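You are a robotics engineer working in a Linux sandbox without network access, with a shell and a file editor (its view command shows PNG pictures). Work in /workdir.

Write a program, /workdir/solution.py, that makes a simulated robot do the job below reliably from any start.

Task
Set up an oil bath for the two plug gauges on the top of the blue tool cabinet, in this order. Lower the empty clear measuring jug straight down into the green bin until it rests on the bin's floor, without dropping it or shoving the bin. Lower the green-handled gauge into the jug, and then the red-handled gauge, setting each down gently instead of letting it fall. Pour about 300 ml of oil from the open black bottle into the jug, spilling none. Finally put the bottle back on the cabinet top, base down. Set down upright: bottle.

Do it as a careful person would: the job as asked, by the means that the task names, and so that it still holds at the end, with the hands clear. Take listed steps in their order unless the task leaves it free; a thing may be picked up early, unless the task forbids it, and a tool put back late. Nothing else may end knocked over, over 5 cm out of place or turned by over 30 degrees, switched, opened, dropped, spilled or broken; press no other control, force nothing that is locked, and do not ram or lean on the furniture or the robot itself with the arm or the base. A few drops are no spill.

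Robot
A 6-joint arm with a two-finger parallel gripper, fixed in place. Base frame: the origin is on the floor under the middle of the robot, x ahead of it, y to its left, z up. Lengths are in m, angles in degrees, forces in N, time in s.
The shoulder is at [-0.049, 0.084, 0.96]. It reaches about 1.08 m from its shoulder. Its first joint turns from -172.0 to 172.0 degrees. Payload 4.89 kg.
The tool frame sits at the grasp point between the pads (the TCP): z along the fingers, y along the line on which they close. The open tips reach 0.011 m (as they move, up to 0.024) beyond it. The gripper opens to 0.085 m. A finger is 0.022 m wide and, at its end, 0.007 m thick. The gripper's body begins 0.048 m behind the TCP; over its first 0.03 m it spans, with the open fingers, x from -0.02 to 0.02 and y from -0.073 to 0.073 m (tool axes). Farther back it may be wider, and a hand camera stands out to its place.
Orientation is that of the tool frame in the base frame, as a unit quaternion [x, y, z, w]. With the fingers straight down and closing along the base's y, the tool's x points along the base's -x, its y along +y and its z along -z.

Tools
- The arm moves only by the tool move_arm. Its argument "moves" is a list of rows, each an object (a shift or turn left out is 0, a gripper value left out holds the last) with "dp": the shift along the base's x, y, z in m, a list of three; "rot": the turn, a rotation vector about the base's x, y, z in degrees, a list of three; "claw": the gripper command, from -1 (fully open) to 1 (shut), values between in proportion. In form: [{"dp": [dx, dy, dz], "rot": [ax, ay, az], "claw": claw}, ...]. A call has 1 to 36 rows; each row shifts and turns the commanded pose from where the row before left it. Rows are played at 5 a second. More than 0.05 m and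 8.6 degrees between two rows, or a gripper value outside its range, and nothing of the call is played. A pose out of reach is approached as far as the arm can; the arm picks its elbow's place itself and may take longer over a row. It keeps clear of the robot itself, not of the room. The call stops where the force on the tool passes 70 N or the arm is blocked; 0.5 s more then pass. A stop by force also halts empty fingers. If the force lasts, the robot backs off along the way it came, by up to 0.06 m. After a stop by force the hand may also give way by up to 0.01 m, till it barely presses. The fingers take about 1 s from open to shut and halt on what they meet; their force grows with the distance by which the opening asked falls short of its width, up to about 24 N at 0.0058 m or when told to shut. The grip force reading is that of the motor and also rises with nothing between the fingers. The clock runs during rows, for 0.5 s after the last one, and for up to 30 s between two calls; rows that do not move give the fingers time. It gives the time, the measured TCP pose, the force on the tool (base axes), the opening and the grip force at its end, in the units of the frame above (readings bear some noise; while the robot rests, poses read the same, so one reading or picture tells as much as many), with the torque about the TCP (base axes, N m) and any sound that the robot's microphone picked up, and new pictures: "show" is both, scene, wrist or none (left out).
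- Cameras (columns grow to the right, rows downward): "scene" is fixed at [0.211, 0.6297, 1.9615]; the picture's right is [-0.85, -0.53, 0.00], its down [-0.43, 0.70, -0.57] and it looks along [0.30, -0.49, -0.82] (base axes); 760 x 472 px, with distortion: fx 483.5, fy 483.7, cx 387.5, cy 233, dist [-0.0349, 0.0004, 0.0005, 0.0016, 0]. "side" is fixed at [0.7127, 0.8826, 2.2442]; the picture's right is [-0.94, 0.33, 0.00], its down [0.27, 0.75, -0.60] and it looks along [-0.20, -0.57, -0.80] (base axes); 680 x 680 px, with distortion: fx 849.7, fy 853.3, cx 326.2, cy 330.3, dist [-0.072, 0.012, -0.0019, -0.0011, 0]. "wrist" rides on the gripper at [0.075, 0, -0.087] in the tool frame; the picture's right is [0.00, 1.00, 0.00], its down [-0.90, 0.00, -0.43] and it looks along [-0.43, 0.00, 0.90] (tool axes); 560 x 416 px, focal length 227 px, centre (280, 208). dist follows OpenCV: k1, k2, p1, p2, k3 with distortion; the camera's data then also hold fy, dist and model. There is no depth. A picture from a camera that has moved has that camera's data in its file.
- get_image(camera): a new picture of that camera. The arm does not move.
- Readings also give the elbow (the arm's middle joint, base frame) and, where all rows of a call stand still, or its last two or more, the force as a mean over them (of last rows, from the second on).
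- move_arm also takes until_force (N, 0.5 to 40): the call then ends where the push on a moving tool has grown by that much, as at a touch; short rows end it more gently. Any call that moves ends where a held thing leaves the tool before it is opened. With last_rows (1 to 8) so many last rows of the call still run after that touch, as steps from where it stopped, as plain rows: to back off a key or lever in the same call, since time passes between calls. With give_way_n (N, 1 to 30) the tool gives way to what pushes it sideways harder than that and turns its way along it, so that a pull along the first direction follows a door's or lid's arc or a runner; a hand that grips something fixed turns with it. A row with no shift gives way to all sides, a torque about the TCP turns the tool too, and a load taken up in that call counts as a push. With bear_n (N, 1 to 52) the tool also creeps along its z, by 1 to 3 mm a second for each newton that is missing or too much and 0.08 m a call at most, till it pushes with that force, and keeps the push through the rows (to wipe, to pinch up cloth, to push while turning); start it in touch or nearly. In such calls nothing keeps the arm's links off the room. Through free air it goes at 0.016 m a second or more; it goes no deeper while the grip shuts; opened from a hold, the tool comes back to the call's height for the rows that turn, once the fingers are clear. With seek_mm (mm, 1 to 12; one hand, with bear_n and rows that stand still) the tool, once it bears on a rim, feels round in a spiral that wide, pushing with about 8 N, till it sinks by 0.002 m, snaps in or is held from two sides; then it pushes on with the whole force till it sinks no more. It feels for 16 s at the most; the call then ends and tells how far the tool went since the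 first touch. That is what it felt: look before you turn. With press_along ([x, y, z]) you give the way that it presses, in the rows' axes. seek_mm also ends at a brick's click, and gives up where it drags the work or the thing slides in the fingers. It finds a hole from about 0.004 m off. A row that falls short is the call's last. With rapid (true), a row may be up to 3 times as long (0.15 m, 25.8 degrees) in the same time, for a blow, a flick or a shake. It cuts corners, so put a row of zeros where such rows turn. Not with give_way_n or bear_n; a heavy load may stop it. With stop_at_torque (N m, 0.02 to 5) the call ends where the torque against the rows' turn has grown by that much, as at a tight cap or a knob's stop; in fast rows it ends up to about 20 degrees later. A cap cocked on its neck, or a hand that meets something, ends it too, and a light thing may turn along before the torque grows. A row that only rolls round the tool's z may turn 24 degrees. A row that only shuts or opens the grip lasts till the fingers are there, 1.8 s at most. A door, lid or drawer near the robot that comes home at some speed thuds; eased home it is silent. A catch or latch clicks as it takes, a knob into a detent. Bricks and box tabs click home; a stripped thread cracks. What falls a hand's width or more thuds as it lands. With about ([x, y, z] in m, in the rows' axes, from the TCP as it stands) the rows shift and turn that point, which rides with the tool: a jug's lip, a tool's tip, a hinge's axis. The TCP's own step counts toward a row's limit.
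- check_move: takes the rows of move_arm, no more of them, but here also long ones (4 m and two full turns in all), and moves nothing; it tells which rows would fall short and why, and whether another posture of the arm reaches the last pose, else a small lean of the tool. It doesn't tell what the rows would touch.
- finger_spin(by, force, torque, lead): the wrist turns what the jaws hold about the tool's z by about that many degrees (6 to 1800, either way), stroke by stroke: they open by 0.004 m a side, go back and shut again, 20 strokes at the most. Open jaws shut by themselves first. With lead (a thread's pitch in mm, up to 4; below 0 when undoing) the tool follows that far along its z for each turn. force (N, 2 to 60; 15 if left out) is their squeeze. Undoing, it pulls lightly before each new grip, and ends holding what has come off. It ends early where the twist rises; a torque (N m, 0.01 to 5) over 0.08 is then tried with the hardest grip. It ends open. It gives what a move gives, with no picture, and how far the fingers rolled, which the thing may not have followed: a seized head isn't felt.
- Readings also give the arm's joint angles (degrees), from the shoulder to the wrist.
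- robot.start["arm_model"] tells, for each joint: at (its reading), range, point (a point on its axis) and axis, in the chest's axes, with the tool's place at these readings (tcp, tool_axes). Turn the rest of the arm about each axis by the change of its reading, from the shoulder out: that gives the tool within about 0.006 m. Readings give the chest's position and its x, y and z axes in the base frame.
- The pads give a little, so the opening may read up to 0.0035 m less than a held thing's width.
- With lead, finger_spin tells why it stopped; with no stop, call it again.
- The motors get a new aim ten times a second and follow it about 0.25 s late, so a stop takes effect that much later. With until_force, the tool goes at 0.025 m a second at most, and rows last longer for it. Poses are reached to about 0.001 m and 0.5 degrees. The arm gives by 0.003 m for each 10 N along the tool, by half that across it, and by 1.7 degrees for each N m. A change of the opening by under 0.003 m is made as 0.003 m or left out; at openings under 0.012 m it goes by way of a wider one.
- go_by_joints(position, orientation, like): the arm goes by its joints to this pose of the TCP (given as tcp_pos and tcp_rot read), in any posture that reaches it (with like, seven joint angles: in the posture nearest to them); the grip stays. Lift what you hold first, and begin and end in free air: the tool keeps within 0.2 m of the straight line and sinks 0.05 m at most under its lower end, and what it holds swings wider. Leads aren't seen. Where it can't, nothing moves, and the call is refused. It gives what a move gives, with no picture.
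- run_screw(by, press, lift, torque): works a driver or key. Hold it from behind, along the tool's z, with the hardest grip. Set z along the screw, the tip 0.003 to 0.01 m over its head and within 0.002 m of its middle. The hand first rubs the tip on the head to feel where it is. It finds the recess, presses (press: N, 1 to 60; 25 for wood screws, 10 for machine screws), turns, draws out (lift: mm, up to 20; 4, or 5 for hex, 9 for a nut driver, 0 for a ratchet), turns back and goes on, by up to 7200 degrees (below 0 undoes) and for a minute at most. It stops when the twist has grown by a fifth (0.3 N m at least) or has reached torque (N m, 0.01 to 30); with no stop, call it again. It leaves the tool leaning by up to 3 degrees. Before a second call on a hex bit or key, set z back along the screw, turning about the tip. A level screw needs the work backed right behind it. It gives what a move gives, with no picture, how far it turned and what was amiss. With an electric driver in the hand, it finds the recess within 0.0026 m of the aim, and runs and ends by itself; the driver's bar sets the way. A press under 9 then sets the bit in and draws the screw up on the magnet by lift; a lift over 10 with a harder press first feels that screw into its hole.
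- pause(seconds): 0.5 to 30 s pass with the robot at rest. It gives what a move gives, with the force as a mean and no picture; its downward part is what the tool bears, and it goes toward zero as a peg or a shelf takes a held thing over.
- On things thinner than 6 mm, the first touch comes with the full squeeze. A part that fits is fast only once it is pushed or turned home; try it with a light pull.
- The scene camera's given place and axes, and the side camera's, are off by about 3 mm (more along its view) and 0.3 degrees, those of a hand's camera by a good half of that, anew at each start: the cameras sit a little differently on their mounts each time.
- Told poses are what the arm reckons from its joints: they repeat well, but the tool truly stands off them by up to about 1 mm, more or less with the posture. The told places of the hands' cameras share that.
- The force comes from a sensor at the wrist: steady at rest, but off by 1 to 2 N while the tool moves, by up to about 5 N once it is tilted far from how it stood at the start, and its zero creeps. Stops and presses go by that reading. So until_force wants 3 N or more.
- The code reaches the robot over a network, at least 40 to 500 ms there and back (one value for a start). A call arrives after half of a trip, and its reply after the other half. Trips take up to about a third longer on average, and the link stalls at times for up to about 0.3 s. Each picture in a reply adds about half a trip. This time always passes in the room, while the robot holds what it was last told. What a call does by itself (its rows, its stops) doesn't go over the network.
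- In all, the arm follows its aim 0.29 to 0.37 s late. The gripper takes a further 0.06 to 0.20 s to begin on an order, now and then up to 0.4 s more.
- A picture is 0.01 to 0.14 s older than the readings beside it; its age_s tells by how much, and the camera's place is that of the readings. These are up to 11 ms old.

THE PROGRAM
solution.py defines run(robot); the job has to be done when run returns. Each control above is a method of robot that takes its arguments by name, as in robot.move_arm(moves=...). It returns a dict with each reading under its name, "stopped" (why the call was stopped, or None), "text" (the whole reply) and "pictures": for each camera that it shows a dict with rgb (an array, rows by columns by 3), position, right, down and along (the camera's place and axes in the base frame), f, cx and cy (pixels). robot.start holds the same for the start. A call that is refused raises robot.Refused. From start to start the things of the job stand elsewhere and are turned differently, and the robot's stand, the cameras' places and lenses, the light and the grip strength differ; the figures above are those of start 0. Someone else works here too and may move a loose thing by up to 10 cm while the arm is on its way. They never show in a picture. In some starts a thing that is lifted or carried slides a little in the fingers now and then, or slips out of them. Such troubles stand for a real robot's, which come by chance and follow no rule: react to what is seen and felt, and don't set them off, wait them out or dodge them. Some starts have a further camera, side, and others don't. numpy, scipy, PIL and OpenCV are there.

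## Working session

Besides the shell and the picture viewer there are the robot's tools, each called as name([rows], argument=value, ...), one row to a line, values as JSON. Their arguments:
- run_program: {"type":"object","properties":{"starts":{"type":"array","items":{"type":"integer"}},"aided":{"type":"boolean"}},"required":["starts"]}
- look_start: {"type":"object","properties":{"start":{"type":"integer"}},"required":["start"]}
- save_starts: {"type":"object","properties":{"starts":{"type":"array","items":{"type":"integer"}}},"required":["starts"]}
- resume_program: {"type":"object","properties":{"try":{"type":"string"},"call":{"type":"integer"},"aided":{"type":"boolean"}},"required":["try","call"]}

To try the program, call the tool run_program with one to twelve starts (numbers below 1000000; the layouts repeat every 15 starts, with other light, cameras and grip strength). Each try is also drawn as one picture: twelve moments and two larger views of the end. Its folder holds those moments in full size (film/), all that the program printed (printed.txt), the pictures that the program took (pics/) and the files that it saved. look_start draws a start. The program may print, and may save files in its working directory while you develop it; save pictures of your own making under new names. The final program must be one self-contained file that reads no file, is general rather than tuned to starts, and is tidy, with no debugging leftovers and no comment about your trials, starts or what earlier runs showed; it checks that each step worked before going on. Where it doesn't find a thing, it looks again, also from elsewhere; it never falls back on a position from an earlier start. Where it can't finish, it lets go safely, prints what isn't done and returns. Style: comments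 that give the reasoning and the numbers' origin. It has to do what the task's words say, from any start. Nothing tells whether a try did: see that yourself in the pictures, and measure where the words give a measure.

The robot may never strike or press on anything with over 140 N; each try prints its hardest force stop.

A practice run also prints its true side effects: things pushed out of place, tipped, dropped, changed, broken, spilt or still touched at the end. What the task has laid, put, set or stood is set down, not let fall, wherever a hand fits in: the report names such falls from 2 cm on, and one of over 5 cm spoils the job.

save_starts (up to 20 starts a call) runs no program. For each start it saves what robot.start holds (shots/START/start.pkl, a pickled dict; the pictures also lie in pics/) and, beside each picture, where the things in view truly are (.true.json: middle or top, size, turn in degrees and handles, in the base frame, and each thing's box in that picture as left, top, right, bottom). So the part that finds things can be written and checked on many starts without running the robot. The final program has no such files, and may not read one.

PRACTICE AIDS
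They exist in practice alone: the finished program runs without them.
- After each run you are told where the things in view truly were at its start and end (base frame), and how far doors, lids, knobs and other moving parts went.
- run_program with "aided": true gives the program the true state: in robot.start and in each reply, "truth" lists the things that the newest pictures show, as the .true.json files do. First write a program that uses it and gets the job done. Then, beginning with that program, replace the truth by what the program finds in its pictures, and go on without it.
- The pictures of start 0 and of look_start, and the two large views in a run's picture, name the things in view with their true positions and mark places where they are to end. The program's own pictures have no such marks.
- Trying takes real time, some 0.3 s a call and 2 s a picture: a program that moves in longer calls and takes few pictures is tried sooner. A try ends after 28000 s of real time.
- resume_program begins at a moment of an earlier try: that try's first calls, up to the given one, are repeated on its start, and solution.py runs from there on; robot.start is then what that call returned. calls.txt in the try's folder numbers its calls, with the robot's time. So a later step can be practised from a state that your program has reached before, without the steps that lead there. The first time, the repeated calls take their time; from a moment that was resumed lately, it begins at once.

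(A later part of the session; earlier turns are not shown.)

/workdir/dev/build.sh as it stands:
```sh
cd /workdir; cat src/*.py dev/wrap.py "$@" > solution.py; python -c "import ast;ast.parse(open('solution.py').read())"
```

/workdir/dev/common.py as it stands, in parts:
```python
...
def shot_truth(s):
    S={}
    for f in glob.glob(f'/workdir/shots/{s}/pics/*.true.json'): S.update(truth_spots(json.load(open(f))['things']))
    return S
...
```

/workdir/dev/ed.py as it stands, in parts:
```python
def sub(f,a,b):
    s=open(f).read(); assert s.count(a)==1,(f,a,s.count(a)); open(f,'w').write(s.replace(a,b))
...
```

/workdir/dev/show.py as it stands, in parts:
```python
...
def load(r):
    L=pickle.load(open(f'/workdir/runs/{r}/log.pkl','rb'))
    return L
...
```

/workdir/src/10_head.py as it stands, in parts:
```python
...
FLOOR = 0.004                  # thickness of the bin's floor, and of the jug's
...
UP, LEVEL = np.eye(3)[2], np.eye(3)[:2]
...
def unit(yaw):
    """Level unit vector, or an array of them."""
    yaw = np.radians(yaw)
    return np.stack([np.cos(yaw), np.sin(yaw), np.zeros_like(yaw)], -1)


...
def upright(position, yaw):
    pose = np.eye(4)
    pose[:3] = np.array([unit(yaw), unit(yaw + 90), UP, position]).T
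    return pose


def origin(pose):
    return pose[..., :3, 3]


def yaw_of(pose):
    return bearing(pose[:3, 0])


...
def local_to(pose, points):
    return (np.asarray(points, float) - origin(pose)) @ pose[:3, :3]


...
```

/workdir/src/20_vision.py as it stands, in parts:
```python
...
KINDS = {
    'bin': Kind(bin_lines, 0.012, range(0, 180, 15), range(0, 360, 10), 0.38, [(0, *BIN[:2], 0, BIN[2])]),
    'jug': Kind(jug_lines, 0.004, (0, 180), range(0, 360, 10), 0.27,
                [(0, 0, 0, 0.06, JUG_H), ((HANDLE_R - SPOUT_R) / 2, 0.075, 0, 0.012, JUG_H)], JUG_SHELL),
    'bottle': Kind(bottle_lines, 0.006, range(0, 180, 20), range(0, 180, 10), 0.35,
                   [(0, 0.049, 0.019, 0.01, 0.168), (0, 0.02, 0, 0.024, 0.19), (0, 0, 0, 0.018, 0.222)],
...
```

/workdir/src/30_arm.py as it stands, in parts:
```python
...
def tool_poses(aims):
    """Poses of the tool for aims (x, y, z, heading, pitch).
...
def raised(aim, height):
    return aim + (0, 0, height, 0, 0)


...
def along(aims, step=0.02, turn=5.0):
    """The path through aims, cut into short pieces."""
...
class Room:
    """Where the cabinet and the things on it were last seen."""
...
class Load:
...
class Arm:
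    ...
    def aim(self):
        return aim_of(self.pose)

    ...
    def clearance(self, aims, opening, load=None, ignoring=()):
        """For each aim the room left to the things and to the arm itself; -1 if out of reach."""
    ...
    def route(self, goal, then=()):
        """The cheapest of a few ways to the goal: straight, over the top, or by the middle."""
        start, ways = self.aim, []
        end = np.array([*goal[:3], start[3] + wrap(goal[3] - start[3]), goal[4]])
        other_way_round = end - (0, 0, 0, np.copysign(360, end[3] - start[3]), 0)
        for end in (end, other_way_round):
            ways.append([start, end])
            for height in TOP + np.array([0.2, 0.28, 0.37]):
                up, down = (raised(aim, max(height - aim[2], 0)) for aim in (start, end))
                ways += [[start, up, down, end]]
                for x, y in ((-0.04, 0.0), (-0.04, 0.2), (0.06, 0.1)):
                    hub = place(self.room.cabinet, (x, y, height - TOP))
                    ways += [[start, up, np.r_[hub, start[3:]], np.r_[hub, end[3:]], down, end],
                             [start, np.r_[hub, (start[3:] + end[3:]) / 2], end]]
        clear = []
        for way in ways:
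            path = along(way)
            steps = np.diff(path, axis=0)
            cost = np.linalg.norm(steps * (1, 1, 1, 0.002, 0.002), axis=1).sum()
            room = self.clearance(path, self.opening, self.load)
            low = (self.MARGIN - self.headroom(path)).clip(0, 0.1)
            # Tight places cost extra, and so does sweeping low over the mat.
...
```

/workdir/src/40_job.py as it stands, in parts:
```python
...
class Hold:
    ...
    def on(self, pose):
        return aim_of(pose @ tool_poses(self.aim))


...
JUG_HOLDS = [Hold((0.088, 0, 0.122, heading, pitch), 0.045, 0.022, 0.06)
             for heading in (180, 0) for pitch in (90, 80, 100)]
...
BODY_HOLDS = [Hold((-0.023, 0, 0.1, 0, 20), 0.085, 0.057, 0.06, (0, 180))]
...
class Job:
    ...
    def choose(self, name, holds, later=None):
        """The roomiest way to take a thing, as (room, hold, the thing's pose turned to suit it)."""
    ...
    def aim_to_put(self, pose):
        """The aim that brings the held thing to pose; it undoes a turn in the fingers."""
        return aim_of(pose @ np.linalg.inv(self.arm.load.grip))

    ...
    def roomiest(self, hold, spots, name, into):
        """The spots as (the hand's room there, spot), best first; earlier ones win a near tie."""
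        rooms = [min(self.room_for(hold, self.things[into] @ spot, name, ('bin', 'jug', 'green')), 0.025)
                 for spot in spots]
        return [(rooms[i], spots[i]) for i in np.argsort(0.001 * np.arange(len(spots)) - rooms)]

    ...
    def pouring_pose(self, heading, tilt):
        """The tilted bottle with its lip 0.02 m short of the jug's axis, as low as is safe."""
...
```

```bash
cd /workdir; sed -n 1,280p src/40_job.py
```

```text
# ---------------------------------------------------------------- the job

@dataclass
class Hold:
    """A way to take a thing."""
    aim: tuple         # the tool's aim in the thing's frame
    opening: float     # the fingers' opening on the way in and out
    width: float       # the opening that they read when they hold it
    standoff: float    # from so far back along the fingers the way in is straight
    turns: tuple = (0,)  # turns about the vertical that leave the thing as it is

    def on(self, pose):
        return aim_of(pose @ tool_poses(self.aim))


# The jug is taken by the top of its handle, best with the camera over the jug so that it shows.
JUG_HOLDS = [Hold((0.088, 0, 0.122, heading, pitch), 0.045, 0.022, 0.06)
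             for heading in (180, 0) for pitch in (90, 80, 100)]
# A gauge is taken by its very top, with the hand leaning: in the jug the fingers' wide links
# then pass the rim near its middle although the gauge stands off it.
GAUGE_HOLDS = [Hold((0, 0, GAUGE_H + 0.003, 0, pitch), 0.04, 0.019, 0.055, tuple(range(0, 360, 15)))
               for pitch in (110, 102)]
# For pouring, the bottle is taken across its thickness, as near to the middle of its weight as
# the palm lets; pitch 20 keeps the wrist over the clutter.
BODY_HOLDS = [Hold((-0.023, 0, 0.1, 0, 20), 0.085, 0.057, 0.06, (0, 180))]
NECK_HOLDS = [Hold((0, 0, BOTTLE_H + 0.004, 0, 90), 0.06, 0.033, 0.05, (0, 180))]

GAUGE_OFFSET = 0.023   # from the jug's axis: 8 mm between the two plugs, 7 mm to the wall
WANTED_ML = 300
N_PER_ML = 0.87e-3 * 9.81  # motor oil has 0.87 g/ml


class Meter:
    """Adds up the oil poured from the fall of the held weight.

    The sensor's error changes with each move but is steady at rest.  So only changes within a
    rest are counted, and each move is bridged with the flows just before and after it.
    """

    def __init__(self):
        self.poured = self.flow = 0.0
        self.time, self.rest, self.before = None, [], None

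    def moved(self):
        self.before, self.rest = (self.time, self.flow, self.poured), []

    def read(self, reading):
        self.rest.append((reading['time_s'], reading['mean force'][2] / N_PER_ML))
        if len(self.rest) < 3:
            return
        t, ml = np.array(self.rest).T
        first = max(np.polyfit(t[:3], ml[:3], 1)[0], 0)
        self.time, self.flow = t[-1], max(np.polyfit(t[-3:], ml[-3:], 1)[0], 0)
        time, flow, poured = self.before
        bridge = (t[0] - time) * (flow + first) / 2 if time else 0
        if poured == 0 and ml[-1] - ml[0] < 8:
            self.poured = self.flow = 0.0
        else:
            self.poured = poured + bridge + ml[-1] - ml[0]


class Job:

    def __init__(self, robot):
        self.arm = Arm(robot)
        self.room = self.things = None
        self.taken = None   # the hold in use and where its thing stood
        self.misses = 0     # failed set-downs of the thing now held
        self.meter = Meter()

    # ------------------------------------------------------------ finding things

    def find_the_cabinet(self):
        arm = self.arm
        views = [arm.scene_view()]
        for swing in (0, -60, 0, 60):
            fit = find_cabinet(views)
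            if fit.quality > 0.25:
                self.room = arm.room = Room(fit.pose)
                self.things = self.room.things
                return
            arm.move(np.r_[arm.linkage.shoulder + 0.4 * unit(swing) + 0.4 * UP, swing + 180, 105])
            views = [arm.scene_view(), arm.wrist_view()]
        raise Trouble('the blue tool cabinet was not found')

    def views_of_the_mat(self, back):
        views, cabinet = [], self.room.cabinet
        for y in (0.18, 0.0, -0.16):
            self.arm.travel(np.r_[place(cabinet, (-back, y, 0.39)), yaw_of(cabinet) + 180, 98])
            views.append(self.view_past_load())
        return views

    def search_the_mat(self, names):
        """Look the whole top over, from further back too if need be.  Gives the names not found."""
        for back in (0.14, 0.2):
            views = self.views_of_the_mat(back)
            self.room.cabinet = refine(cabinet_lines, views, self.room.cabinet, 0.008, 1.5).pose
            for name in names:
                fit = search(KINDS[name], views, cells_near(self.room.cabinet, 3, 5))
                if fit.quality >= KINDS[name].least:
                    self.things[name] = fit.pose
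                    names = [other for other in names if other != name]
            if not names:
                break
        return names

    def survey(self):
        self.arm.set_opening(Arm.OPEN)
        self.arm.calibrate_camera()
        self.find_the_cabinet()
        missing = [NAMES[name] for name in self.search_the_mat(list(KINDS)) if name != 'stamp']
        if missing:
            raise Trouble('not found: ' + ', '.join(missing))

    def sight(self, name, views, turn=2.0):
        """The thing's pose in these views, sought up to 0.15 m around its last one, or None."""
        kind, last = KINDS[name], self.things[name]
        same = refine(kind.model, views, last, 0.003, min(turn, kind.turn))
        other = search(kind, views, cells_near(last, 2, 2))
        LOG('sight', name, same, other, last)
        # Most often it hasn't moved: another place has to fit clearly better, and at the old
        # one a fainter match will do.
        if other.total > 1.15 * same.total and (turn or apart(other.pose, same.pose) > 0.01):
            same = other
        least = kind.least * (0.6 if apart(same.pose, last) < 0.008 else 1)
        return same.pose if same.quality >= least else None

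    def view_from_above(self, name, side, nearest=0.3):
        """Bring the camera about 0.3 m from the thing, to one side of it or the other."""
        arm, load = self.arm, self.arm.load
        pitch = arm.aim[4] if load else 98
        # Where the thing is to be in the picture: above the fingers, and beside a held bottle.
        gaze = np.array((-0.6, 0.85 * side, 1) if pitch < 45 else (-0.22, 0.15 * side, 1))
        headings = list(yaw_of(self.room.cabinet) + 180 + np.array((0, 30, -30, 60, -60, 90, -90, 120, -120)))
        if load:
            headings.sort(key=lambda heading: abs(wrap(heading - arm.aim[3])))
        for distance in np.arange(nearest, 0.6, 0.04):
            eye = (0.075, 0, -0.087) + distance * gaze / np.linalg.norm(gaze)
            for heading in headings:
                aim = np.array([0, 0, 0, heading, pitch])
                aim[:3] = place(self.things[name], (0, 0, 0.09)) - place(tool_poses(aim), eye)
                roomy = min(arm.headroom([aim]), arm.clearance([aim], arm.opening, load)) > 0.02
                way = roomy and arm.route(aim)
                if way:
                    arm.move(*way)
                    return [self.view_past_load()]
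        return []

    def view_past_load(self):
        view, load = self.arm.wrist_view(), self.arm.load
        if load:
            self.see_grip(view)
            if load.name == 'bottle':
                for piece in BOTTLE_PIECES:
                    view.hide(place(self.arm.pose @ load.grip, piece * (1.05, 1.1, 1)))
        return view

    def find(self, name, *neighbours):
        """Find a thing anew from above; a second view settles it if it isn't where it was."""
        views = []
        for side in (1, -1):
            views += self.view_from_above(name, side)
            pose = self.sight(name, views) if views else None
            if pose is not None:
                moved, self.things[name] = apart(pose, self.things[name]) > 0.012, pose
                if not moved or side < 0:
                    break
        else:
            # The bottle can't be carried with the camera looking down.
            if self.holds_bottle() or self.search_the_mat([name]):
                raise Again(f'the {NAMES[name]} was not found')
        for neighbour in neighbours:
            pose = self.sight(neighbour, views) if views else None
            if pose is not None:
                self.things[neighbour] = pose
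        return views

    def holds_bottle(self):
        return bool(self.arm.load) and self.arm.load.name == 'bottle'

    def confirm(self, name, view, strict=True):
        """Refine a thing's pose from close by, or break off if it is no longer there.

        A look that isn't strict is taken in passing, and may well not show the thing.
        """
        # Only the bottle shows its yaw better from close by than from above.
        pose, last = self.sight(name, [view], turn=2.0 if name == 'bottle' else 0.0), self.things[name]
        moved = pose is not None and (apart(pose, last) > 0.015 or abs(wrap(yaw_of(pose) - yaw_of(last))) > 8)
        if pose is not None and (strict or moved):
            self.things[name] = pose
        if moved or (strict and pose is None):
            raise Again(f'the {NAMES[name]} is not where it was')

    def check_tall_things(self, but):
        """Before going down among them, see that the bottle and the bin stand where they did."""
        view = self.arm.scene_view()
        for name in ('bottle', 'bin'):
            if name != but:
                pose = self.sight(name, [view])
                # The scene camera's own error comes to 0.02 m on the mat.
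                if pose is not None and apart(pose, self.things[name]) > 0.025:
                    aim = self.arm.aim
                    self.find(name)
                    self.arm.travel(aim)

    def see_grip(self, view):
        """Measure how the held thing sits in the fingers, as it may have slid or turned."""
        tool, load = self.arm.pose, self.arm.load
        held = tool @ np.linalg.inv(tool_poses(self.taken[0].aim))
        pose, quality = fit_in_hand(KINDS[load.name].model, view, tool, held)
        LOG('grip', load.name, pose, quality, held)
        if quality > 0.2:
            load.grip = np.linalg.inv(tool) @ pose

    # ------------------------------------------------------------ taking and setting down

    def room_for(self, hold, pose, name, inside=()):
        """The hand's clearance on its way in to a thing that stands at pose, and out with it."""
        at = hold.on(pose)
        before = backed(at, hold.standoff)
        way = along([raised(before, 0.04), before, at, raised(at, 0.18 if inside else 0.04)])
        return self.arm.clearance(way, hold.opening, None, (name, *inside)).min()

    def choose(self, name, holds, later=None):
        """The roomiest way to take a thing, as (room, hold, the thing's pose turned to suit it)."""
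        pose, ways = self.things[name], []
        inside = ('bin', 'jug') if origin(pose)[2] > TOP + FLOOR / 2 else ()
        for rank, hold in enumerate(holds):
            room_later = later(hold) if later else np.inf
            for turn in hold.turns:
                spun = turned(pose, UP, turn, origin(pose))
                room = min(self.room_for(hold, spun, name, inside), room_later)
                twist = abs(wrap(hold.on(spun)[3] - yaw_of(self.room.cabinet) - 180))
                ways.append((min(room, 0.02) - 0.002 * rank - 0.00002 * twist, room, hold, spun))
        return max(ways, key=lambda way: way[0])[1:]

    def approach(self, name, goal):
        """Among the things the hand goes by feel and looks every 0.1 m, as they may be moved."""
        arm = self.arm
        path = along(arm.way_to(goal), 0.035, 7.0)
        low = max(len(path) - np.cumprod(arm.headroom(path)[::-1] < 0).sum(), 1)
        arm.move(*path[:low])
        for i in range(low, len(path), 3):
            self.confirm(name, arm.wrist_view(), strict=False)
            # The hand may still be turning, which by itself shifts the force reading by up to 5 N.
            if arm.follow(path[i:i + 3], 0.005, 2.0, until_force=7):
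                arm.move(path[i - 1], step=0.01)
                raise Again(f'the hand met something on its way to the {NAMES[name]}')

    def pick_up(self, name, holds, later=None):
        arm = self.arm
        room, hold, self.things[name] = self.choose(name, holds, later)
        if room < Arm.TIGHT:
            raise Again(f'the hand has no room at the {NAMES[name]}')
        arm.set_opening(hold.opening)
        self.approach(name, backed(hold.on(self.things[name]), hold.standoff))
        self.confirm(name, arm.wrist_view())
        pose = self.things[name]
        at, before = hold.on(pose), backed(hold.on(pose), hold.standoff)
        if not (arm.feel_to(before) or arm.feel_to(at)):
            arm.set_opening(0)
        if abs(arm.opening - hold.width) > 0.005:
            arm.set_opening(hold.opening)
            arm.move(before, step=0.01)
            raise Again(f'the fingers missed the {NAMES[name]}')
        arm.load = Load(name, np.linalg.inv(tool_poses(hold.aim)), arm.opening)
        self.taken = hold, pose
        arm.move(raised(at, 0.04), step=0.01)
        self.see_grip(arm.wrist_view())

    def aim_to_put(self, pose):
        """The aim that brings the held thing to pose; it undoes a turn in the fingers."""
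        return aim_of(pose @ np.linalg.inv(self.arm.load.grip))

    def set_down(self, spots, height, into=None, release=None):
        """Lower the held thing from `height` until it is felt to rest, and let go.

        It goes to the first of spots that the arm can get to.  They are poses in the frame of the
        thing that it goes into, if any.
```

```bash
cd /workdir; sed -n 280,530p src/40_job.py; cat dev/wrap.py; cat dev/t7.py; cat dev/state.py; cat dev/show.py
```

```text
        thing that it goes into, if any.
        """
        arm, name, hold = self.arm, self.arm.load.name, self.taken[0]

        def target():
            return self.things[into] @ spot if into else spot

        for spot in spots:
            aim = self.aim_to_put(target())
            way = arm.route(raised(aim, height), then=[aim])
            if way:
                break
        else:
            raise Again(f'no clear way was found for the {NAMES[name]}')
        arm.move(*way)
        self.check_tall_things(but=name)
        view = self.view_past_load()
        if into:
            self.confirm(into, view)
        aim = self.aim_to_put(target())
        above = raised(aim, height)
        touched = arm.feel_to(above) or arm.feel_to(raised(aim, 0.025))
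        if not touched:
            self.see_grip(arm.wrist_view())
            aim = self.aim_to_put(target())
            touched = arm.feel_to(raised(aim, 0.02)) or arm.feel_to(raised(aim, -0.012), step=0.002)
        LOG('touch', name, touched, arm.aim - aim, arm.reading['ft_force'])
        # An unseen slide brings the touch a little early; the other gauge's plug, by 0.025 m.
        if not touched or arm.aim[2] > aim[2] + 0.016:
            arm.move(above, step=0.015)
            self.misses += 1
            raise Again(f'the {NAMES[name]} did not come to rest at the right height')
        self.things[name], arm.load, self.misses = target(), None, 0
        arm.set_opening(release or hold.opening)
        LOG('released', name, arm.reading['ft_force'])
        arm.move(raised(arm.aim, 0.07) if into else backed(arm.aim, hold.standoff), step=0.01)

    def let_go(self):
        """Give up safely: stand what is held where it was taken, or else where the hand is."""
        arm = self.arm
        if arm.load:
            try:
                self.set_down([self.taken[1]], 0.05)
            except Again:
                if arm.load:
                    arm.feel_to(self.aim_to_put(upright((*origin(arm.pose @ arm.load.grip)[:2], TOP - 0.02),
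                                                        yaw_of(arm.pose @ arm.load.grip))))
                    arm.load = None
                    arm.set_opening(self.taken[0].opening)
                    arm.move(backed(arm.aim, self.taken[0].standoff), step=0.01)
        if self.room:
            arm.move(raised(arm.aim, max(Arm.MARGIN - arm.headroom([arm.aim])[0], 0)))

    # ------------------------------------------------------------ the steps

    def roomiest(self, hold, spots, name, into):
        """The spots as (the hand's room there, spot), best first; earlier ones win a near tie."""
        rooms = [min(self.room_for(hold, self.things[into] @ spot, name, ('bin', 'jug', 'green')), 0.025)
                 for spot in spots]
        return [(rooms[i], spots[i]) for i in np.argsort(0.001 * np.arange(len(spots)) - rooms)]

    def jug_is_in_bin(self):
        x, y, _ = local_to(self.things['bin'], origin(self.things['jug']))
        return abs(x) < BIN[0] - JUG_FOOT_R and abs(y) < BIN[1] - JUG_FOOT_R

    def jug_into_bin(self):
        # Spout and handle lie along the bin, so the jug's axis stands 0.015 m off its middle.
        spots = [upright(FLOOR * UP - 0.015 * unit(yaw), yaw) for yaw in (0, 180)]
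        if not self.arm.load:
            self.find('jug')
            if self.jug_is_in_bin():
                return
            self.pick_up('jug', JUG_HOLDS, lambda hold: self.roomiest(hold, spots, 'jug', 'bin')[0][0])
        self.find('bin')
        self.set_down([spot for room, spot in self.roomiest(self.taken[0], spots, 'jug', 'bin')
                       if room > Arm.TIGHT], BIN[2] + 0.03, 'bin', release=0.04)
        self.find('jug', 'bin')
        if not self.jug_is_in_bin():
            raise Again('the jug is not in the bin')

    def gauge_is_in_jug(self, name):
        return apart(self.things[name], self.things['jug']) < JUG_FOOT_R - 0.01

    def gauge_spots(self, name):
        """Places in the jug, each turned so that the leaning hand is over the jug's middle."""
        if name == 'green':
            # Best across the jug: the fingers' links then lie toward the spout, where it is widest.
            yaws = [side + turn for turn in (0, 15, -15, 30, -30, 45, -45, 60, -60, 90) for side in (90, 270)]
        else:
            to_green = bearing(local_to(self.things['jug'], origin(self.things['green'])))
            yaws = [to_green + turn for turn in (0, 10, -10, 20, -20)]
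        # If it caught on the other plug it goes further out; the sloping wall guides it down.
        offset = GAUGE_OFFSET + 0.003 * min(self.misses, 2) * (name == 'red')
        return [upright(FLOOR * UP - offset * unit(yaw), yaw) for yaw in yaws]

    def gauge_into_jug(self, name):
        def choices(hold):
            spots = self.gauge_spots(name)
            if name == 'green':
                # The place opposite has to be within reach for the red one.
                spots = [spot for spot in spots if self.roomiest(
                    hold, [upright(np.zeros(3), 180) @ spot], name, 'jug')[0][0] > 0.01] or spots
            return self.roomiest(hold, spots, name, 'jug')

        if not self.arm.load:
            self.find(name)
            if self.gauge_is_in_jug(name):
                return
            self.pick_up(name, GAUGE_HOLDS, lambda hold: choices(hold)[0][0])
        self.find('jug', 'bin', *['green'] * (name == 'red'))
        self.set_down([spot for room, spot in choices(self.taken[0]) if room > Arm.TIGHT],
                      JUG_H + 0.025, 'jug', release=0.027)
        self.confirm(name, self.arm.wrist_view())

    def make_room_for_bottle(self):
        """Where the hand can't get at the bottle's side, stand it elsewhere by its neck first."""
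        views = self.views_of_the_mat(0.14)
        for view in views:
            for name, pose in self.things.items():
                for middle, length, width, radius, height in KINDS[name].solids:
                    view.hide(place(pose, np.vstack([ring(length + radius, width + radius, z, 12, 4)
                                                     for z in (0, height)]) + (middle, 0, 0)))
        is_bare = bare_mat(views, self.room.cabinet)
        foot = np.vstack([ring(a, a / 2, 0, 16, 5) for a in (0.02, 0.04, 0.06)])
        spots = [upright(place(self.room.cabinet, (x, y, 0)), yaw) for x in np.arange(-0.16, 0.17, 0.02)
                 for y in np.arange(-0.26, 0.27, 0.02) for yaw in range(0, 360, 15)]
        for spot in sorted(spots, key=lambda spot: apart(spot, self.things['bottle'])):
            if is_bare(place(spot, foot)) and self.room_for(BODY_HOLDS[0], spot, 'bottle') > 0.02 and \
                    self.room.distance(place(spot, BOTTLE_SHELL), ('bottle', 'mat')).min() > 0.025:
                room, end = max((self.room_for(NECK_HOLDS[0], end, 'bottle'), turn) for turn in (0, 180)
                                for end in (turned(spot, UP, turn, origin(spot)),))
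                if room > 0.02:
                    return turned(spot, UP, end, origin(spot))
        raise Again('there is no free place for the bottle')

    def take_bottle(self):
        if not self.arm.load:
            self.find('bottle')
            if self.choose('bottle', BODY_HOLDS)[0] < 0.01:
                self.spot = self.make_room_for_bottle()
                self.find('bottle')
                self.pick_up('bottle', NECK_HOLDS)
        if self.arm.load and self.taken[0] in NECK_HOLDS:
            self.set_down([self.spot], 0.05)
            self.find('bottle')
        if not self.arm.load:
            self.pick_up('bottle', BODY_HOLDS)

    def pouring_pose(self, heading, tilt):
        """The tilted bottle with its lip 0.02 m short of the jug's axis, as low as is safe."""
        pose = turned(upright(np.zeros(3), heading), unit(heading + 90), tilt, np.zeros(3))
        lip = origin(self.things['jug']) + JUG_H * UP - 0.02 * unit(heading)
        pose = shifted(pose, lip - place(pose, (NECK_R, 0, BOTTLE_H)))
        lifts = np.arange(0.02, 0.26, 0.005)
        room = self.room.distance(place(pose, BOTTLE_SHELL) + lifts[:, None, None] * UP, ('bottle',))
        # 0.018 m leaves room for a slide in the fingers.
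        blocked = np.flatnonzero(room.min(1) < 0.018)
        return shifted(pose, lifts[min(blocked[-1] + 1, len(lifts) - 1) if len(blocked) else 0] * UP)

    def pouring_heading(self):
        def merit(heading):
            aims = [self.aim_to_put(self.pouring_pose(heading, tilt)) for tilt in (0, 25, 50, 65, 80, 105)]
            for aim in aims:
                aim[3] = heading
            room = self.arm.clearance(along(aims), self.arm.opening, self.arm.load).min()
            hand = self.arm.clearance(along(aims), self.arm.opening, None, ('bottle',)).min()
            return (min(room, 0.012) * 5 + min(hand, 0.04) - 0.1 * aims[3][2]
                    - 0.00005 * abs(wrap(heading - self.arm.aim[3]))), room, heading, aims

        for _, room, heading, aims in sorted(map(merit, range(0, 360, 15)), reverse=True):
            if room > Arm.TIGHT and self.arm.route(aims[0], aims[1:]):
                return heading
        raise Again('there is no room to pour')

    def pour(self):
        arm, meter = self.arm, self.meter
        if meter.poured > WANTED_ML - 20:
            return
        self.take_bottle()
        self.find('jug', 'bin')
        heading = self.pouring_heading()

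        def tilt_to(*tilts, turn=3.0):
            arm.move(*[np.r_[aim[:3], heading + wrap(aim[3] - heading), aim[4]] for tilt in tilts
                       for aim in (self.aim_to_put(self.pouring_pose(heading, tilt)),)], turn=turn, step=0.02)

        arm.travel(self.aim_to_put(self.pouring_pose(heading, 0)))
        self.see_grip(arm.wrist_view())
        tilt = 44
        tilt_to(15, 30, tilt)
        while True:
            meter.moved()
            while len(meter.rest) < 3 or (meter.flow > 6 and meter.poured + 1.5 * meter.flow < WANTED_ML):
                meter.read(arm.call(arm.robot.pause, seconds=0.5))
            LOG('meter', tilt, meter.poured, meter.flow, len(meter.rest))
            if meter.poured + 1.5 * meter.flow >= WANTED_ML - 5 or tilt > 105:
                break
            if meter.poured == 0:
                self.see_grip(arm.wrist_view())
            tilt += float(np.clip((WANTED_ML - meter.poured) / 20, 1.5, 4))
            tilt_to(tilt)
        tilt_to(tilt - 12, turn=6)
        meter.poured += meter.flow
        arm.call(arm.robot.pause, seconds=2)
        tilt_to(*np.linspace(tilt - 12, 0, 6)[1:])
        if tilt > 105:
            raise Trouble(f'the bottle gave only about {meter.poured:.0f} ml')

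    def bottle_back(self):
        if self.arm.load:
            self.set_down([self.taken[1]], 0.05)
        self.find('bottle')

    def oil_seen(self):
        """The oil in the jug by its level, in ml."""
        views = self.view_from_above('jug', 1, 0.22) + self.view_from_above('jug', -1, 0.22)
        jug = self.sight('jug', views)
        depths = np.arange(0.004, 0.09, 0.0005)
        fits = [match(lambda view, pose: oil_lines(view, pose, depth), views, jug, np.zeros((1, 3)), 0.001)
                for depth in depths]
        quality = np.array([total[0] / max(seen[0], 30) for total, seen in fits])
        LOG('level', depths[quality.argmax()], quality.max(), self.meter.poured)


def run(robot):
    job = Job(robot)
    steps = [('finding the things', job.survey),
             ('lowering the jug into the bin', job.jug_into_bin),
             ('lowering the green gauge into the jug', lambda: job.gauge_into_jug('green')),
             ('lowering the red gauge into the jug', lambda: job.gauge_into_jug('red')),
             ('pouring the oil', job.pour),
             ('putting the bottle back', job.bottle_back),
             ('checking the oil', job.oil_seen)]
    for done, (what, step) in enumerate(steps):
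        for attempt in range(5):
            try:
                step()
                break
            except Again as why:
                print(f'{what}: {why}; trying again')
        else:
            job.let_go()
            print('Not done: ' + '; '.join(what for what, _ in steps[done:]))
            return
    print(f'Done, with about {job.meter.poured:.0f} ml of oil in the jug.')


# ---- development wrapper
import pickle, traceback, time
_LOG = []
def LOG(*a): _LOG.append(('log', a))
class _Proxy:
    def __init__(s, r): s.r = r; s.start = r.start; s.Refused = r.Refused; _LOG.append(('start', dict(r.start)))
    def __getattr__(s, n):
        f = getattr(s.r, n)
        def g(**k):
            o = f(**k); d = dict(o)
            if d.get('pictures'):
                d['pictures'] = {c: {**p, 'rgb': cv2.imencode('.png', p['rgb'])[1]} for c, p in d['pictures'].items()}
            _LOG.append((n, (k, d))); return o
        return g
_run = run
def run(robot):
    try: _run(_Proxy(robot))
    except Exception: traceback.print_exc()
    finally:
        out = [(n, tuple(vars(x) if isinstance(x, Fit) else x for x in a)) if n == 'log' else (n, a) for n, a in _LOG]
        pickle.dump(out, open('log.pkl', 'wb'))
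# offline planning test with true poses
from common import *
def at(J,d,aim,op):
    P=tool_poses(aim); J.arm.reading=dict(d,opening=op,tcp_pos=origin(P),tcp_rot=Rotation.from_matrix(P[:3,:3]).as_quat())
for s in range(15):
    d=pickle.load(open(f'shots/{s}/start.pkl','rb')); T=shot_truth(s)
    class Rb:
        start=d
        def check_move(s,moves): return {'text':'every row is in reach'}
    J=Job(Rb()); J.room=J.arm.room=Room(T['cabinet']); J.things=J.room.things
    J.things.update({k:T[k] for k in KINDS if k in T})
    out=[]
    t=time.time()
    for nm,H in (('jug',JUG_HOLDS),('green',GAUGE_HOLDS),('red',GAUGE_HOLDS),('bottle',BODY_HOLDS)):
        r,h,p=J.choose(nm,H)
        if nm=='jug':
            e=[(0,0)]; J.things["jug"]=J.things["bin"]@J.roomiest(h,[upright(FLOOR*UP-.015*unit(y),y) for y in (0,180)],"jug","bin")[0][1]
        elif nm!='bottle': del J.things[nm]
    out.append('%s %.3f %s h%.0f'%(nm,r,np.round(origin(p)[:2],2),h.on(p)[3]))
    if r>.01:
        J.arm.load=Load('bottle',np.linalg.inv(tool_poses(BODY_HOLDS[0].aim)),.057); at(J,d,raised(h.on(p),.04),.057)
        try: h=J.pouring_heading(); out.append('pour %d'%h+str(np.round([place(J.pouring_pose(h,t),(NECK_R,0,BOTTLE_H))[2]-TOP-.149 for t in (50,60,70,80,90)],3)))
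        except Again as e: out.append(str(e))
    print(s,np.round(origin(J.things['jug'])[:2],2),*out,'%.1f'%(time.time()-t),sep=' | ')
from ds import *
def state(r,upto=10**6):
    L=load(r); T=dict(shot_truth(int(r.split('start')[1])%15)); n=0; last=L[0][1]
    for k,a in L[1:]:
        if k=='log': continue
        n+=1
        if n>upto: break
        T.update(truth_spots(a[1].get('truth') or []))
        if 'tcp_pos' in a[1]: last=a[1]
    class Rb:
        start=L[0][1]
        def check_move(s,moves): return {'text':'every row is in reach'}
    J=Job(Rb()); J.room=J.arm.room=Room(T['cabinet']); J.things=J.room.things
    J.things.update({k:T[k] for k in KINDS if k in T}); J.arm.reading=last
    return J
from common import *
np.set_printoptions(suppress=True)
def load(r):
    L=pickle.load(open(f'/workdir/runs/{r}/log.pkl','rb'))
    return L
def pic(o,c='wrist'):
    p=dict(o['pictures'][c]); p['rgb']=cv2.imdecode(p['rgb'],1) if p['rgb'].ndim<3 else p['rgb']; return p
def tiltof(P): return np.degrees(np.arctan2(P[:3,2]@unit(bearing(P[:3,1])-90),P[2,2]))
CEN={'jug':(0.015,0,.0725),'bottle':(0,0,.1113),'green':(0,0,.0485),'red':(0,0,.0485)}
FULL={'jug':'measuring jug','bottle':'motor oil bottle','green':'green plug gauge','red':'red plug gauge'}
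if __name__=='__main__':
  for r in sys.argv[2:]:
    L=load(r); T={}; raw={}; t=0; n=0; print('==',r); mode=sys.argv[1]
    for i,(k,a) in enumerate(L):
        if k=='start': T.update(truth_spots(a.get('truth') or []))
        elif k!='log':
            n+=1; o=a[1]; t=o.get('time_s',t); T.update(truth_spots(o.get('truth') or [])); raw.update({x['name']:x for x in o.get('truth') or []})
            if o.get('stopped') and 'as was asked' not in o['stopped']: print(n,t,'STOP',o['stopped'])
            if o.get('pictures'): cam=list(o['pictures'])[0][0]; pi=i
        elif a[0]=='sight' and 's' in mode:
            nm,same,other,last=a[1:]; f=other if other['total']>1.15*same['total'] else same
            print(n,f'[{pi}]',cam,'sight',nm,'%.2f/%.2f'%(same['quality'],other['quality']),'moved %.0f'%(apart(f['pose'],last)*1e3),err(nm,f['pose'],T[nm]) if nm in T else '')
        elif a[0]=='grip' and 'g' in mode:
            nm,f,q,last=a[1:]; x=raw.get(FULL[nm])
            print(n,f'[{pi}]','grip',nm,'%.2f'%q,'tilt %.1f nominal %.1f'%(tiltof(f),tiltof(last)),'d',np.round((place(f,CEN[nm])-place(last,CEN[nm]))*1e3),*(('true',x['tilt'],np.round((place(f,CEN[nm])-x['centre'])*1e3)) if x else ()))
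        elif a[0] not in('sight','grip') and (a[0][0] in mode):
            print(n,t,*[np.round(x,4 if isinstance(x,np.ndarray) else 1) if isinstance(x,(float,np.ndarray)) else x for x in a])
```

```bash
cd /workdir; cat dev/common.py; nproc; cat > dev/t14.py <<'E'
from common import *
def at(J,d,aim,op):
    P=tool_poses(aim); J.arm.reading=dict(d,opening=op,tcp_pos=origin(P),tcp_rot=Rotation.from_matrix(P[:3,:3]).as_quat())
s=int(sys.argv[1])
d=pickle.load(open(f'shots/{s}/start.pkl','rb')); T=shot_truth(s)
class Rb:
    start=d
    def check_move(s,moves): return {'text':'every row is in reach'}
J=Job(Rb()); J.room=J.arm.room=Room(T['cabinet']); J.things=J.room.things
J.things.update({k:T[k] for k in KINDS if k in T})
print('cab',origin(T['cabinet']),yaw_of(T['cabinet']))
for k in J.things: print(k,np.round(local_to(T['cabinet'],origin(J.things[k])),3),round(yaw_of(J.things[k])))
r,h,p=J.choose('jug',JUG_HOLDS)
for r,sp in J.roomiest(h,[upright(FLOOR*UP-.015*unit(y),y) for y in (0,180)],"jug","bin"):
    J.things['jug']=J.things['bin']@sp
    J.things.pop('green',0);J.things.pop('red',0)
    r,h2,p=J.choose('bottle',BODY_HOLDS)
    J.arm.load=Load('bottle',np.linalg.inv(tool_poses(BODY_HOLDS[0].aim)),.057); at(J,d,raised(h2.on(p),.04),.057)
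    print('jug',np.round(origin(J.things['jug']),3))
    for heading in range(0,360,15):
        aims = [J.aim_to_put(J.pouring_pose(heading, tilt)) for tilt in (0, 25, 50, 65, 80, 105)]
        for a in aims: a[3]=heading
        c=J.arm.clearance(aims,.057,J.arm.load)
        if c.min()>-.02: print(heading,np.round(c,3),round(J.arm.clearance(along(aims),.057,J.arm.load).min(),3),J.arm.route(aims[0],aims[1:]) is not None)
    J.arm.load=None
E
cd /workdir; PYTHONPATH=dev python dev/t14.py 14
```

```text
import sys,os,pickle,json,glob,time,numpy as np,cv2
sys.path.insert(0,'/workdir/dev')
def LOG(*a): pass
for f in sorted(glob.glob('/workdir/src/*.py')): exec(compile(open(f).read(),f,'exec'))
def truth_spots(things):
    S={}
    for t in things:
        n=t['name']; c=t.get('centre') or t.get('top'); y=t.get('yaw',0); z=t.get('foot_top_z',[TOP])[0]
        if n=='measuring jug': p=np.array(c)-0.015*unit(y); S['jug']=upright((p[0],p[1],z),y)
        for nm,k,dy in (('parts bin','bin',-90),('motor oil bottle','bottle',0),('green plug gauge','green',0),('red plug gauge','red',0),('tool cabinet top','cabinet',90),('rubber stamp','stamp',0),('ink pad','pad',0),('lid','lid',0)):
            if n==nm: S[k]=upright((c[0],c[1],z),y+dy)
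    return S
def shot_truth(s):
    S={}
    for f in glob.glob(f'/workdir/shots/{s}/pics/*.true.json'): S.update(truth_spots(json.load(open(f))['things']))
    return S
PER={'jug':360,'bin':360,'bottle':180,'green':1,'red':1,'cabinet':360,'stamp':1}
def err(k,p,t):
    d=(origin(p)-origin(t))*1e3; P=PER[k]
    return '%s(%+.1f %+.1f %+.1f)'%(k[:3],d[0],d[1],(yaw_of(p)-yaw_of(t)+P/2)%P-P/2)
def overlay(pic,view,items,sc=2):
    im=cv2.resize(pic['rgb'],None,fx=sc,fy=sc,interpolation=cv2.INTER_CUBIC); im=(255*(im/255.)**0.7).astype(np.uint8)
    for model,sp in items:
        for pts,n,*_ in model(view,sp):
            for p,nn in zip(view.project(pts),n):
                q=((p+.5)*sc-.5).clip(-9999,9999); cv2.line(im,tuple(map(int,np.round(q))),tuple(map(int,np.round(q+nn*2))),(255,0,255),1)
    return im
def tcp_pose(o):
    P=np.eye(4); P[:3,:3]=Rotation.from_quat(o['tcp_rot']).as_matrix(); P[:3,3]=o['tcp_pos']; return P
2Traceback (most recent call last):
  File "/workdir/dev/t14.py", line 1, in <module>
    from common import *
  File "/workdir/dev/common.py", line 1, in <module>
    import sys,os,pickle,json,glob,time,numpy as np,cv2
ModuleNotFoundError: No module named 'cv2'
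```

```bash
cd /workdir; echo $PYTHONPATH; which python; python dev/t14.py 14
```

```text
/bin/python
cab [0.423 0.522 0.96 ] 45.0
bin [ 0.012 -0.146  0.   ] -133
jug [-0.168  0.171  0.   ] 135
bottle [-0.103  0.02   0.   ] -46
green [0.172 0.138 0.   ] 45
red [0.196 0.059 0.   ] -117
jug [0.545 0.438 0.964]
0 [0.022 0.018 0.021 0.021 0.018 0.02 ] 0.014 False
60 [0.022 0.019 0.02  0.018 0.021 0.022] 0.01 False
75 [0.022 0.021 0.02  0.022 0.018 0.02 ] 0.016 False
90 [0.022 0.018 0.018 0.019 0.018 0.02 ] 0.013 False
jug [0.525 0.416 0.964]
0 [0.022 0.018 0.019 0.021 0.018 0.02 ] 0.011 False
60 [0.022 0.02  0.021 0.02  0.019 0.02 ] 0.016 False
75 [0.022 0.018 0.019 0.02  0.018 0.02 ] 0.01 False
90 [0.022 0.018 0.02  0.021 0.018 0.02 ] 0.012 False
105 [-0.018 -0.007 -0.005  0.018  0.018  0.02 ] -0.019 False
300 [0.015 0.018 0.02  0.018 0.018 0.02 ] 0.014 True
```

```bash
cd /workdir; cat dev/ed.py; python - <<'E'
import sys; sys.path.insert(0,'dev')
from ed import *
sub(A,"""                ways += [[start, up, down, end]]
""","""                ways += [[start, up, down, end]]
                if min(start[4], end[4]) < 38:
                    # A level hand is cramped at some headings; dipped a little, it gets past them.
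                    ways += [[start, up, *[np.r_[aim[:4], max(aim[4], 38)] for aim in (up, down)], down, end]]
""")
E
python dev/t14.py 14; python dev/t7.py
```

```text
def sub(f,a,b):
    s=open(f).read(); assert s.count(a)==1,(f,a,s.count(a)); open(f,'w').write(s.replace(a,b))
def between(f,a,b,new):
    s=open(f).read(); i=s.index(a); j=s.index(b,i); open(f,'w').write(s[:i]+new+s[j:])
H='src/10_head.py'; V='src/20_vision.py'; A='src/30_arm.py'; J='src/40_job.py'
cab [0.423 0.522 0.96 ] 45.0
bin [ 0.012 -0.146  0.   ] -133
jug [-0.168  0.171  0.   ] 135
bottle [-0.103  0.02   0.   ] -46
green [0.172 0.138 0.   ] 45
red [0.196 0.059 0.   ] -117
jug [0.545 0.438 0.964]
0 [0.022 0.018 0.021 0.021 0.018 0.02 ] 0.014 True
60 [0.022 0.019 0.02  0.018 0.021 0.022] 0.01 False
75 [0.022 0.021 0.02  0.022 0.018 0.02 ] 0.016 False
90 [0.022 0.018 0.018 0.019 0.018 0.02 ] 0.013 False
jug [0.525 0.416 0.964]
0 [0.022 0.018 0.019 0.021 0.018 0.02 ] 0.011 True
60 [0.022 0.02  0.021 0.02  0.019 0.02 ] 0.016 False
75 [0.022 0.018 0.019 0.02  0.018 0.02 ] 0.01 False
90 [0.022 0.018 0.02  0.021 0.018 0.02 ] 0.012 False
105 [-0.018 -0.007 -0.005  0.018  0.018  0.02 ] -0.019 False
300 [0.015 0.018 0.02  0.018 0.018 0.02 ] 0.014 True
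0 | [ 0.56 -0.11] | bottle 0.035 [0.5 0.1] h-23 | pour 315[0.15  0.11  0.08  0.065 0.055] | 1.4
1 | [ 0.59 -0.13] | bottle 0.029 [0.45 0.16] h-75 | pour 0[0.125 0.1   0.085 0.075 0.06 ] | 0.7
2 | [ 0.64 -0.14] | bottle -0.018 [0.56 0.09] h134 | 0.1
3 | [ 0.61 -0.15] | bottle -0.022 [ 0.65 -0.03] h1 | 0.1
4 | [ 0.64 -0.13] | bottle 0.025 [0.47 0.18] h193 | pour 255[0.11  0.095 0.08  0.065 0.055] | 0.6
5 | [ 0.6 -0.2] | bottle 0.041 [0.46 0.09] h199 | pour 300[0.115 0.095 0.08  0.065 0.055] | 0.7
6 | [ 0.7  -0.18] | bottle -0.032 [ 0.47 -0.09] h139 | 0.1
7 | [ 0.6  -0.13] | bottle 0.051 [0.49 0.05] h-37 | pour 315[0.145 0.105 0.08  0.065 0.055] | 0.7
8 | [ 0.57 -0.21] | bottle -1.000 [ 0.53 -0.04] h171 | 0.1
9 | [ 0.68 -0.11] | bottle 0.019 [0.49 0.16] h199 | pour 300[0.125 0.095 0.08  0.065 0.055] | 1.0
10 | [ 0.6  -0.09] | bottle -0.022 [0.51 0.07] h180 | 0.1
11 | [ 0.55 -0.13] | bottle 0.019 [0.44 0.1 ] h156 | pour 255[0.11  0.095 0.08  0.065 0.055] | 0.8
12 | [ 0.46 -0.13] | bottle 0.011 [0.43 0.04] h240 | pour 0[0.125 0.1   0.085 0.075 0.06 ] | 1.6
13 | [ 0.66 -0.05] | bottle 0.043 [0.45 0.02] h-85 | pour 0[0.11  0.095 0.08  0.065 0.055] | 0.7
14 | [0.55 0.44] | bottle 0.017 [0.34 0.46] h-46 | pour 0[0.145 0.105 0.08  0.065 0.055] | 0.7
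```

```bash
cd /workdir; bash dev/build.sh
```

```text
(no output)
```

run_program(starts=[3,4,6], aided=true)

```text
start 3: the program ran to its end; ended at 330 s after 160 calls; force stops 0; side effects: none; picture: runs/015_start3/film.png
truly, at the start (base frame, m): measuring jug middle [0.486, 0.288, 1.032], turned -117.0 degrees; parts bin middle [0.593, -0.15, 1.022], turned -90.0 degrees; green plug gauge middle [0.727, 0.318, 1.008], turned -45.0 degrees; red plug gauge middle [0.755, 0.228, 1.008], turned 148.0 degrees; motor oil bottle middle [0.652, -0.03, 1.071], turned 1.0 degrees; tool cabinet top top [0.618, 0.07, 0.96], turned -90.0 degrees
truly, at the end (base frame, m): measuring jug middle [0.598, -0.151, 1.036], turned 180.0 degrees; parts bin middle [0.593, -0.15, 1.022], turned -90.0 degrees; green plug gauge middle [0.595, -0.135, 1.016], turned 103.0 degrees; red plug gauge middle [0.627, -0.166, 1.016], turned 100.0 degrees; motor oil bottle middle [0.536, 0.019, 1.071], turned -88.0 degrees; tool cabinet top top [0.618, 0.07, 0.96], turned -90.0 degrees; ink pad middle [0.703, 0.11, 0.968], turned -90.0 degrees; rubber stamp middle [0.703, 0.25, 0.999], turned -90.0 degrees; top tool cabinet drawer middle [0.516, 0.07, 0.863], slid to 0.0 (shut 0.0, open 0.375); lid middle [0.803, 0.05, 0.971], turned -90.0 degrees
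truly, parts that move: top tool cabinet drawer slides from 0 (shut) to 375 (open) mm: 0 at the start, 0 to 0 on the way, 0 at the end; second tool cabinet drawer slides from 0 (shut) to 375 (open) mm: 0 at the start, 0 to 0 on the way, 0 at the end; third tool cabinet drawer slides from 0 (shut) to 375 (open) mm: 0 at the start, 0 to 0 on the way, 0 at the end
pouring the oil: the measuring jug was not found; trying again
pouring the oil: the measuring jug was not found; trying again
pouring the oil: the measuring jug was not found; trying again
pouring the oil: the measuring jug was not found; trying again
pouring the oil: the measuring jug was not found; trying again
Not done: pouring the oil; putting the bottle back; checking the oil

start 4: the program ran to its end; ended at 364 s after 230 calls; force stops 0; side effects: none; picture: runs/015_start4/film.png
truly, at the start (base frame, m): measuring jug middle [0.474, 0.375, 1.032], turned 110.0 degrees; parts bin middle [0.65, -0.129, 1.022], turned 84.0 degrees; green plug gauge middle [0.804, 0.239, 1.008], turned 3.0 degrees; red plug gauge middle [0.789, 0.37, 1.008], turned -128.0 degrees; motor oil bottle middle [0.471, 0.182, 1.071], turned 13.0 degrees; tool cabinet top top [0.618, 0.12, 0.96], turned -90.0 degrees; box of panel pins middle [0.462, -0.441, 1.398], turned -85.0 degrees
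truly, at the end (base frame, m): measuring jug middle [0.646, -0.128, 1.036], turned -6.0 degrees; parts bin middle [0.65, -0.129, 1.022], turned 84.0 degrees; green plug gauge middle [0.615, -0.14, 1.016], turned -136.0 degrees; red plug gauge middle [0.651, -0.115, 1.016], turned -98.0 degrees; motor oil bottle middle [0.471, 0.181, 1.071], turned 14.0 degrees; tool cabinet top top [0.618, 0.12, 0.96], turned -90.0 degrees; lid middle [0.758, 0.1, 0.971], turned -90.0 degrees; ink pad middle [0.658, 0.16, 0.968], turned -90.0 degrees; box of panel pins middle [0.462, -0.441, 1.398], turned -85.0 degrees; top tool cabinet drawer middle [0.516, 0.12, 0.863], slid to 0.0 (shut 0.0, open 0.375)
truly, parts that move: top tool cabinet drawer slides from 0 (shut) to 375 (open) mm: 0 at the start, 0 to 0 on the way, 0 at the end; second tool cabinet drawer slides from 0 (shut) to 375 (open) mm: 0 at the start, 0 to 0 on the way, 0 at the end; third tool cabinet drawer slides from 0 (shut) to 375 (open) mm: 0 at the start, 0 to 0 on the way, 0 at the end
Done, with about 302 ml of oil in the jug.

start 6: the program ran to its end; ended at 255 s after 127 calls; force stops 0; side effects: none; picture: runs/015_start6/film.png
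truly, at the start (base frame, m): measuring jug middle [0.496, 0.264, 1.032], turned -175.0 degrees; parts bin middle [0.687, -0.19, 1.022], turned 118.0 degrees; green plug gauge middle [0.803, 0.188, 1.008], turned 131.0 degrees; red plug gauge middle [0.76, 0.083, 1.008], turned 53.0 degrees; motor oil bottle middle [0.468, -0.089, 1.071], turned -41.0 degrees; tool cabinet top top [0.618, 0.02, 0.96], turned -90.0 degrees; box of panel pins middle [0.462, -0.541, 1.398], turned -85.0 degrees
truly, at the end (base frame, m): measuring jug middle [0.687, -0.189, 1.036], turned -153.0 degrees; parts bin middle [0.687, -0.19, 1.022], turned 118.0 degrees; green plug gauge middle [0.695, -0.16, 1.016], turned -125.0 degrees; red plug gauge middle [0.703, -0.204, 1.016], turned -28.0 degrees; motor oil bottle middle [0.467, -0.089, 1.071], turned -41.0 degrees; tool cabinet top top [0.618, 0.02, 0.96], turned -90.0 degrees; ink pad middle [0.623, 0.06, 0.968], turned -90.0 degrees; top tool cabinet drawer middle [0.516, 0.02, 0.863], slid to 0.0 (shut 0.0, open 0.375); rubber stamp middle [0.623, 0.2, 0.999], turned -90.0 degrees; lid middle [0.723, 0.0, 0.971], turned -90.0 degrees
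truly, parts that move: top tool cabinet drawer slides from 0 (shut) to 375 (open) mm: 0 at the start, 0 to 0 on the way, 0 at the end; second tool cabinet drawer slides from 0 (shut) to 375 (open) mm: 0 at the start, 0 to 0 on the way, 0 at the end; third tool cabinet drawer slides from 0 (shut) to 375 (open) mm: 0 at the start, 0 to 0 on the way, 0 at the end
pouring the oil: the measuring jug was not found; trying again
pouring the oil: the measuring jug was not found; trying again
pouring the oil: the measuring jug was not found; trying again
pouring the oil: the measuring jug was not found; trying again
pouring the oil: the measuring jug was not found; trying again
Not done: pouring the oil; putting the bottle back; checking the oil
```

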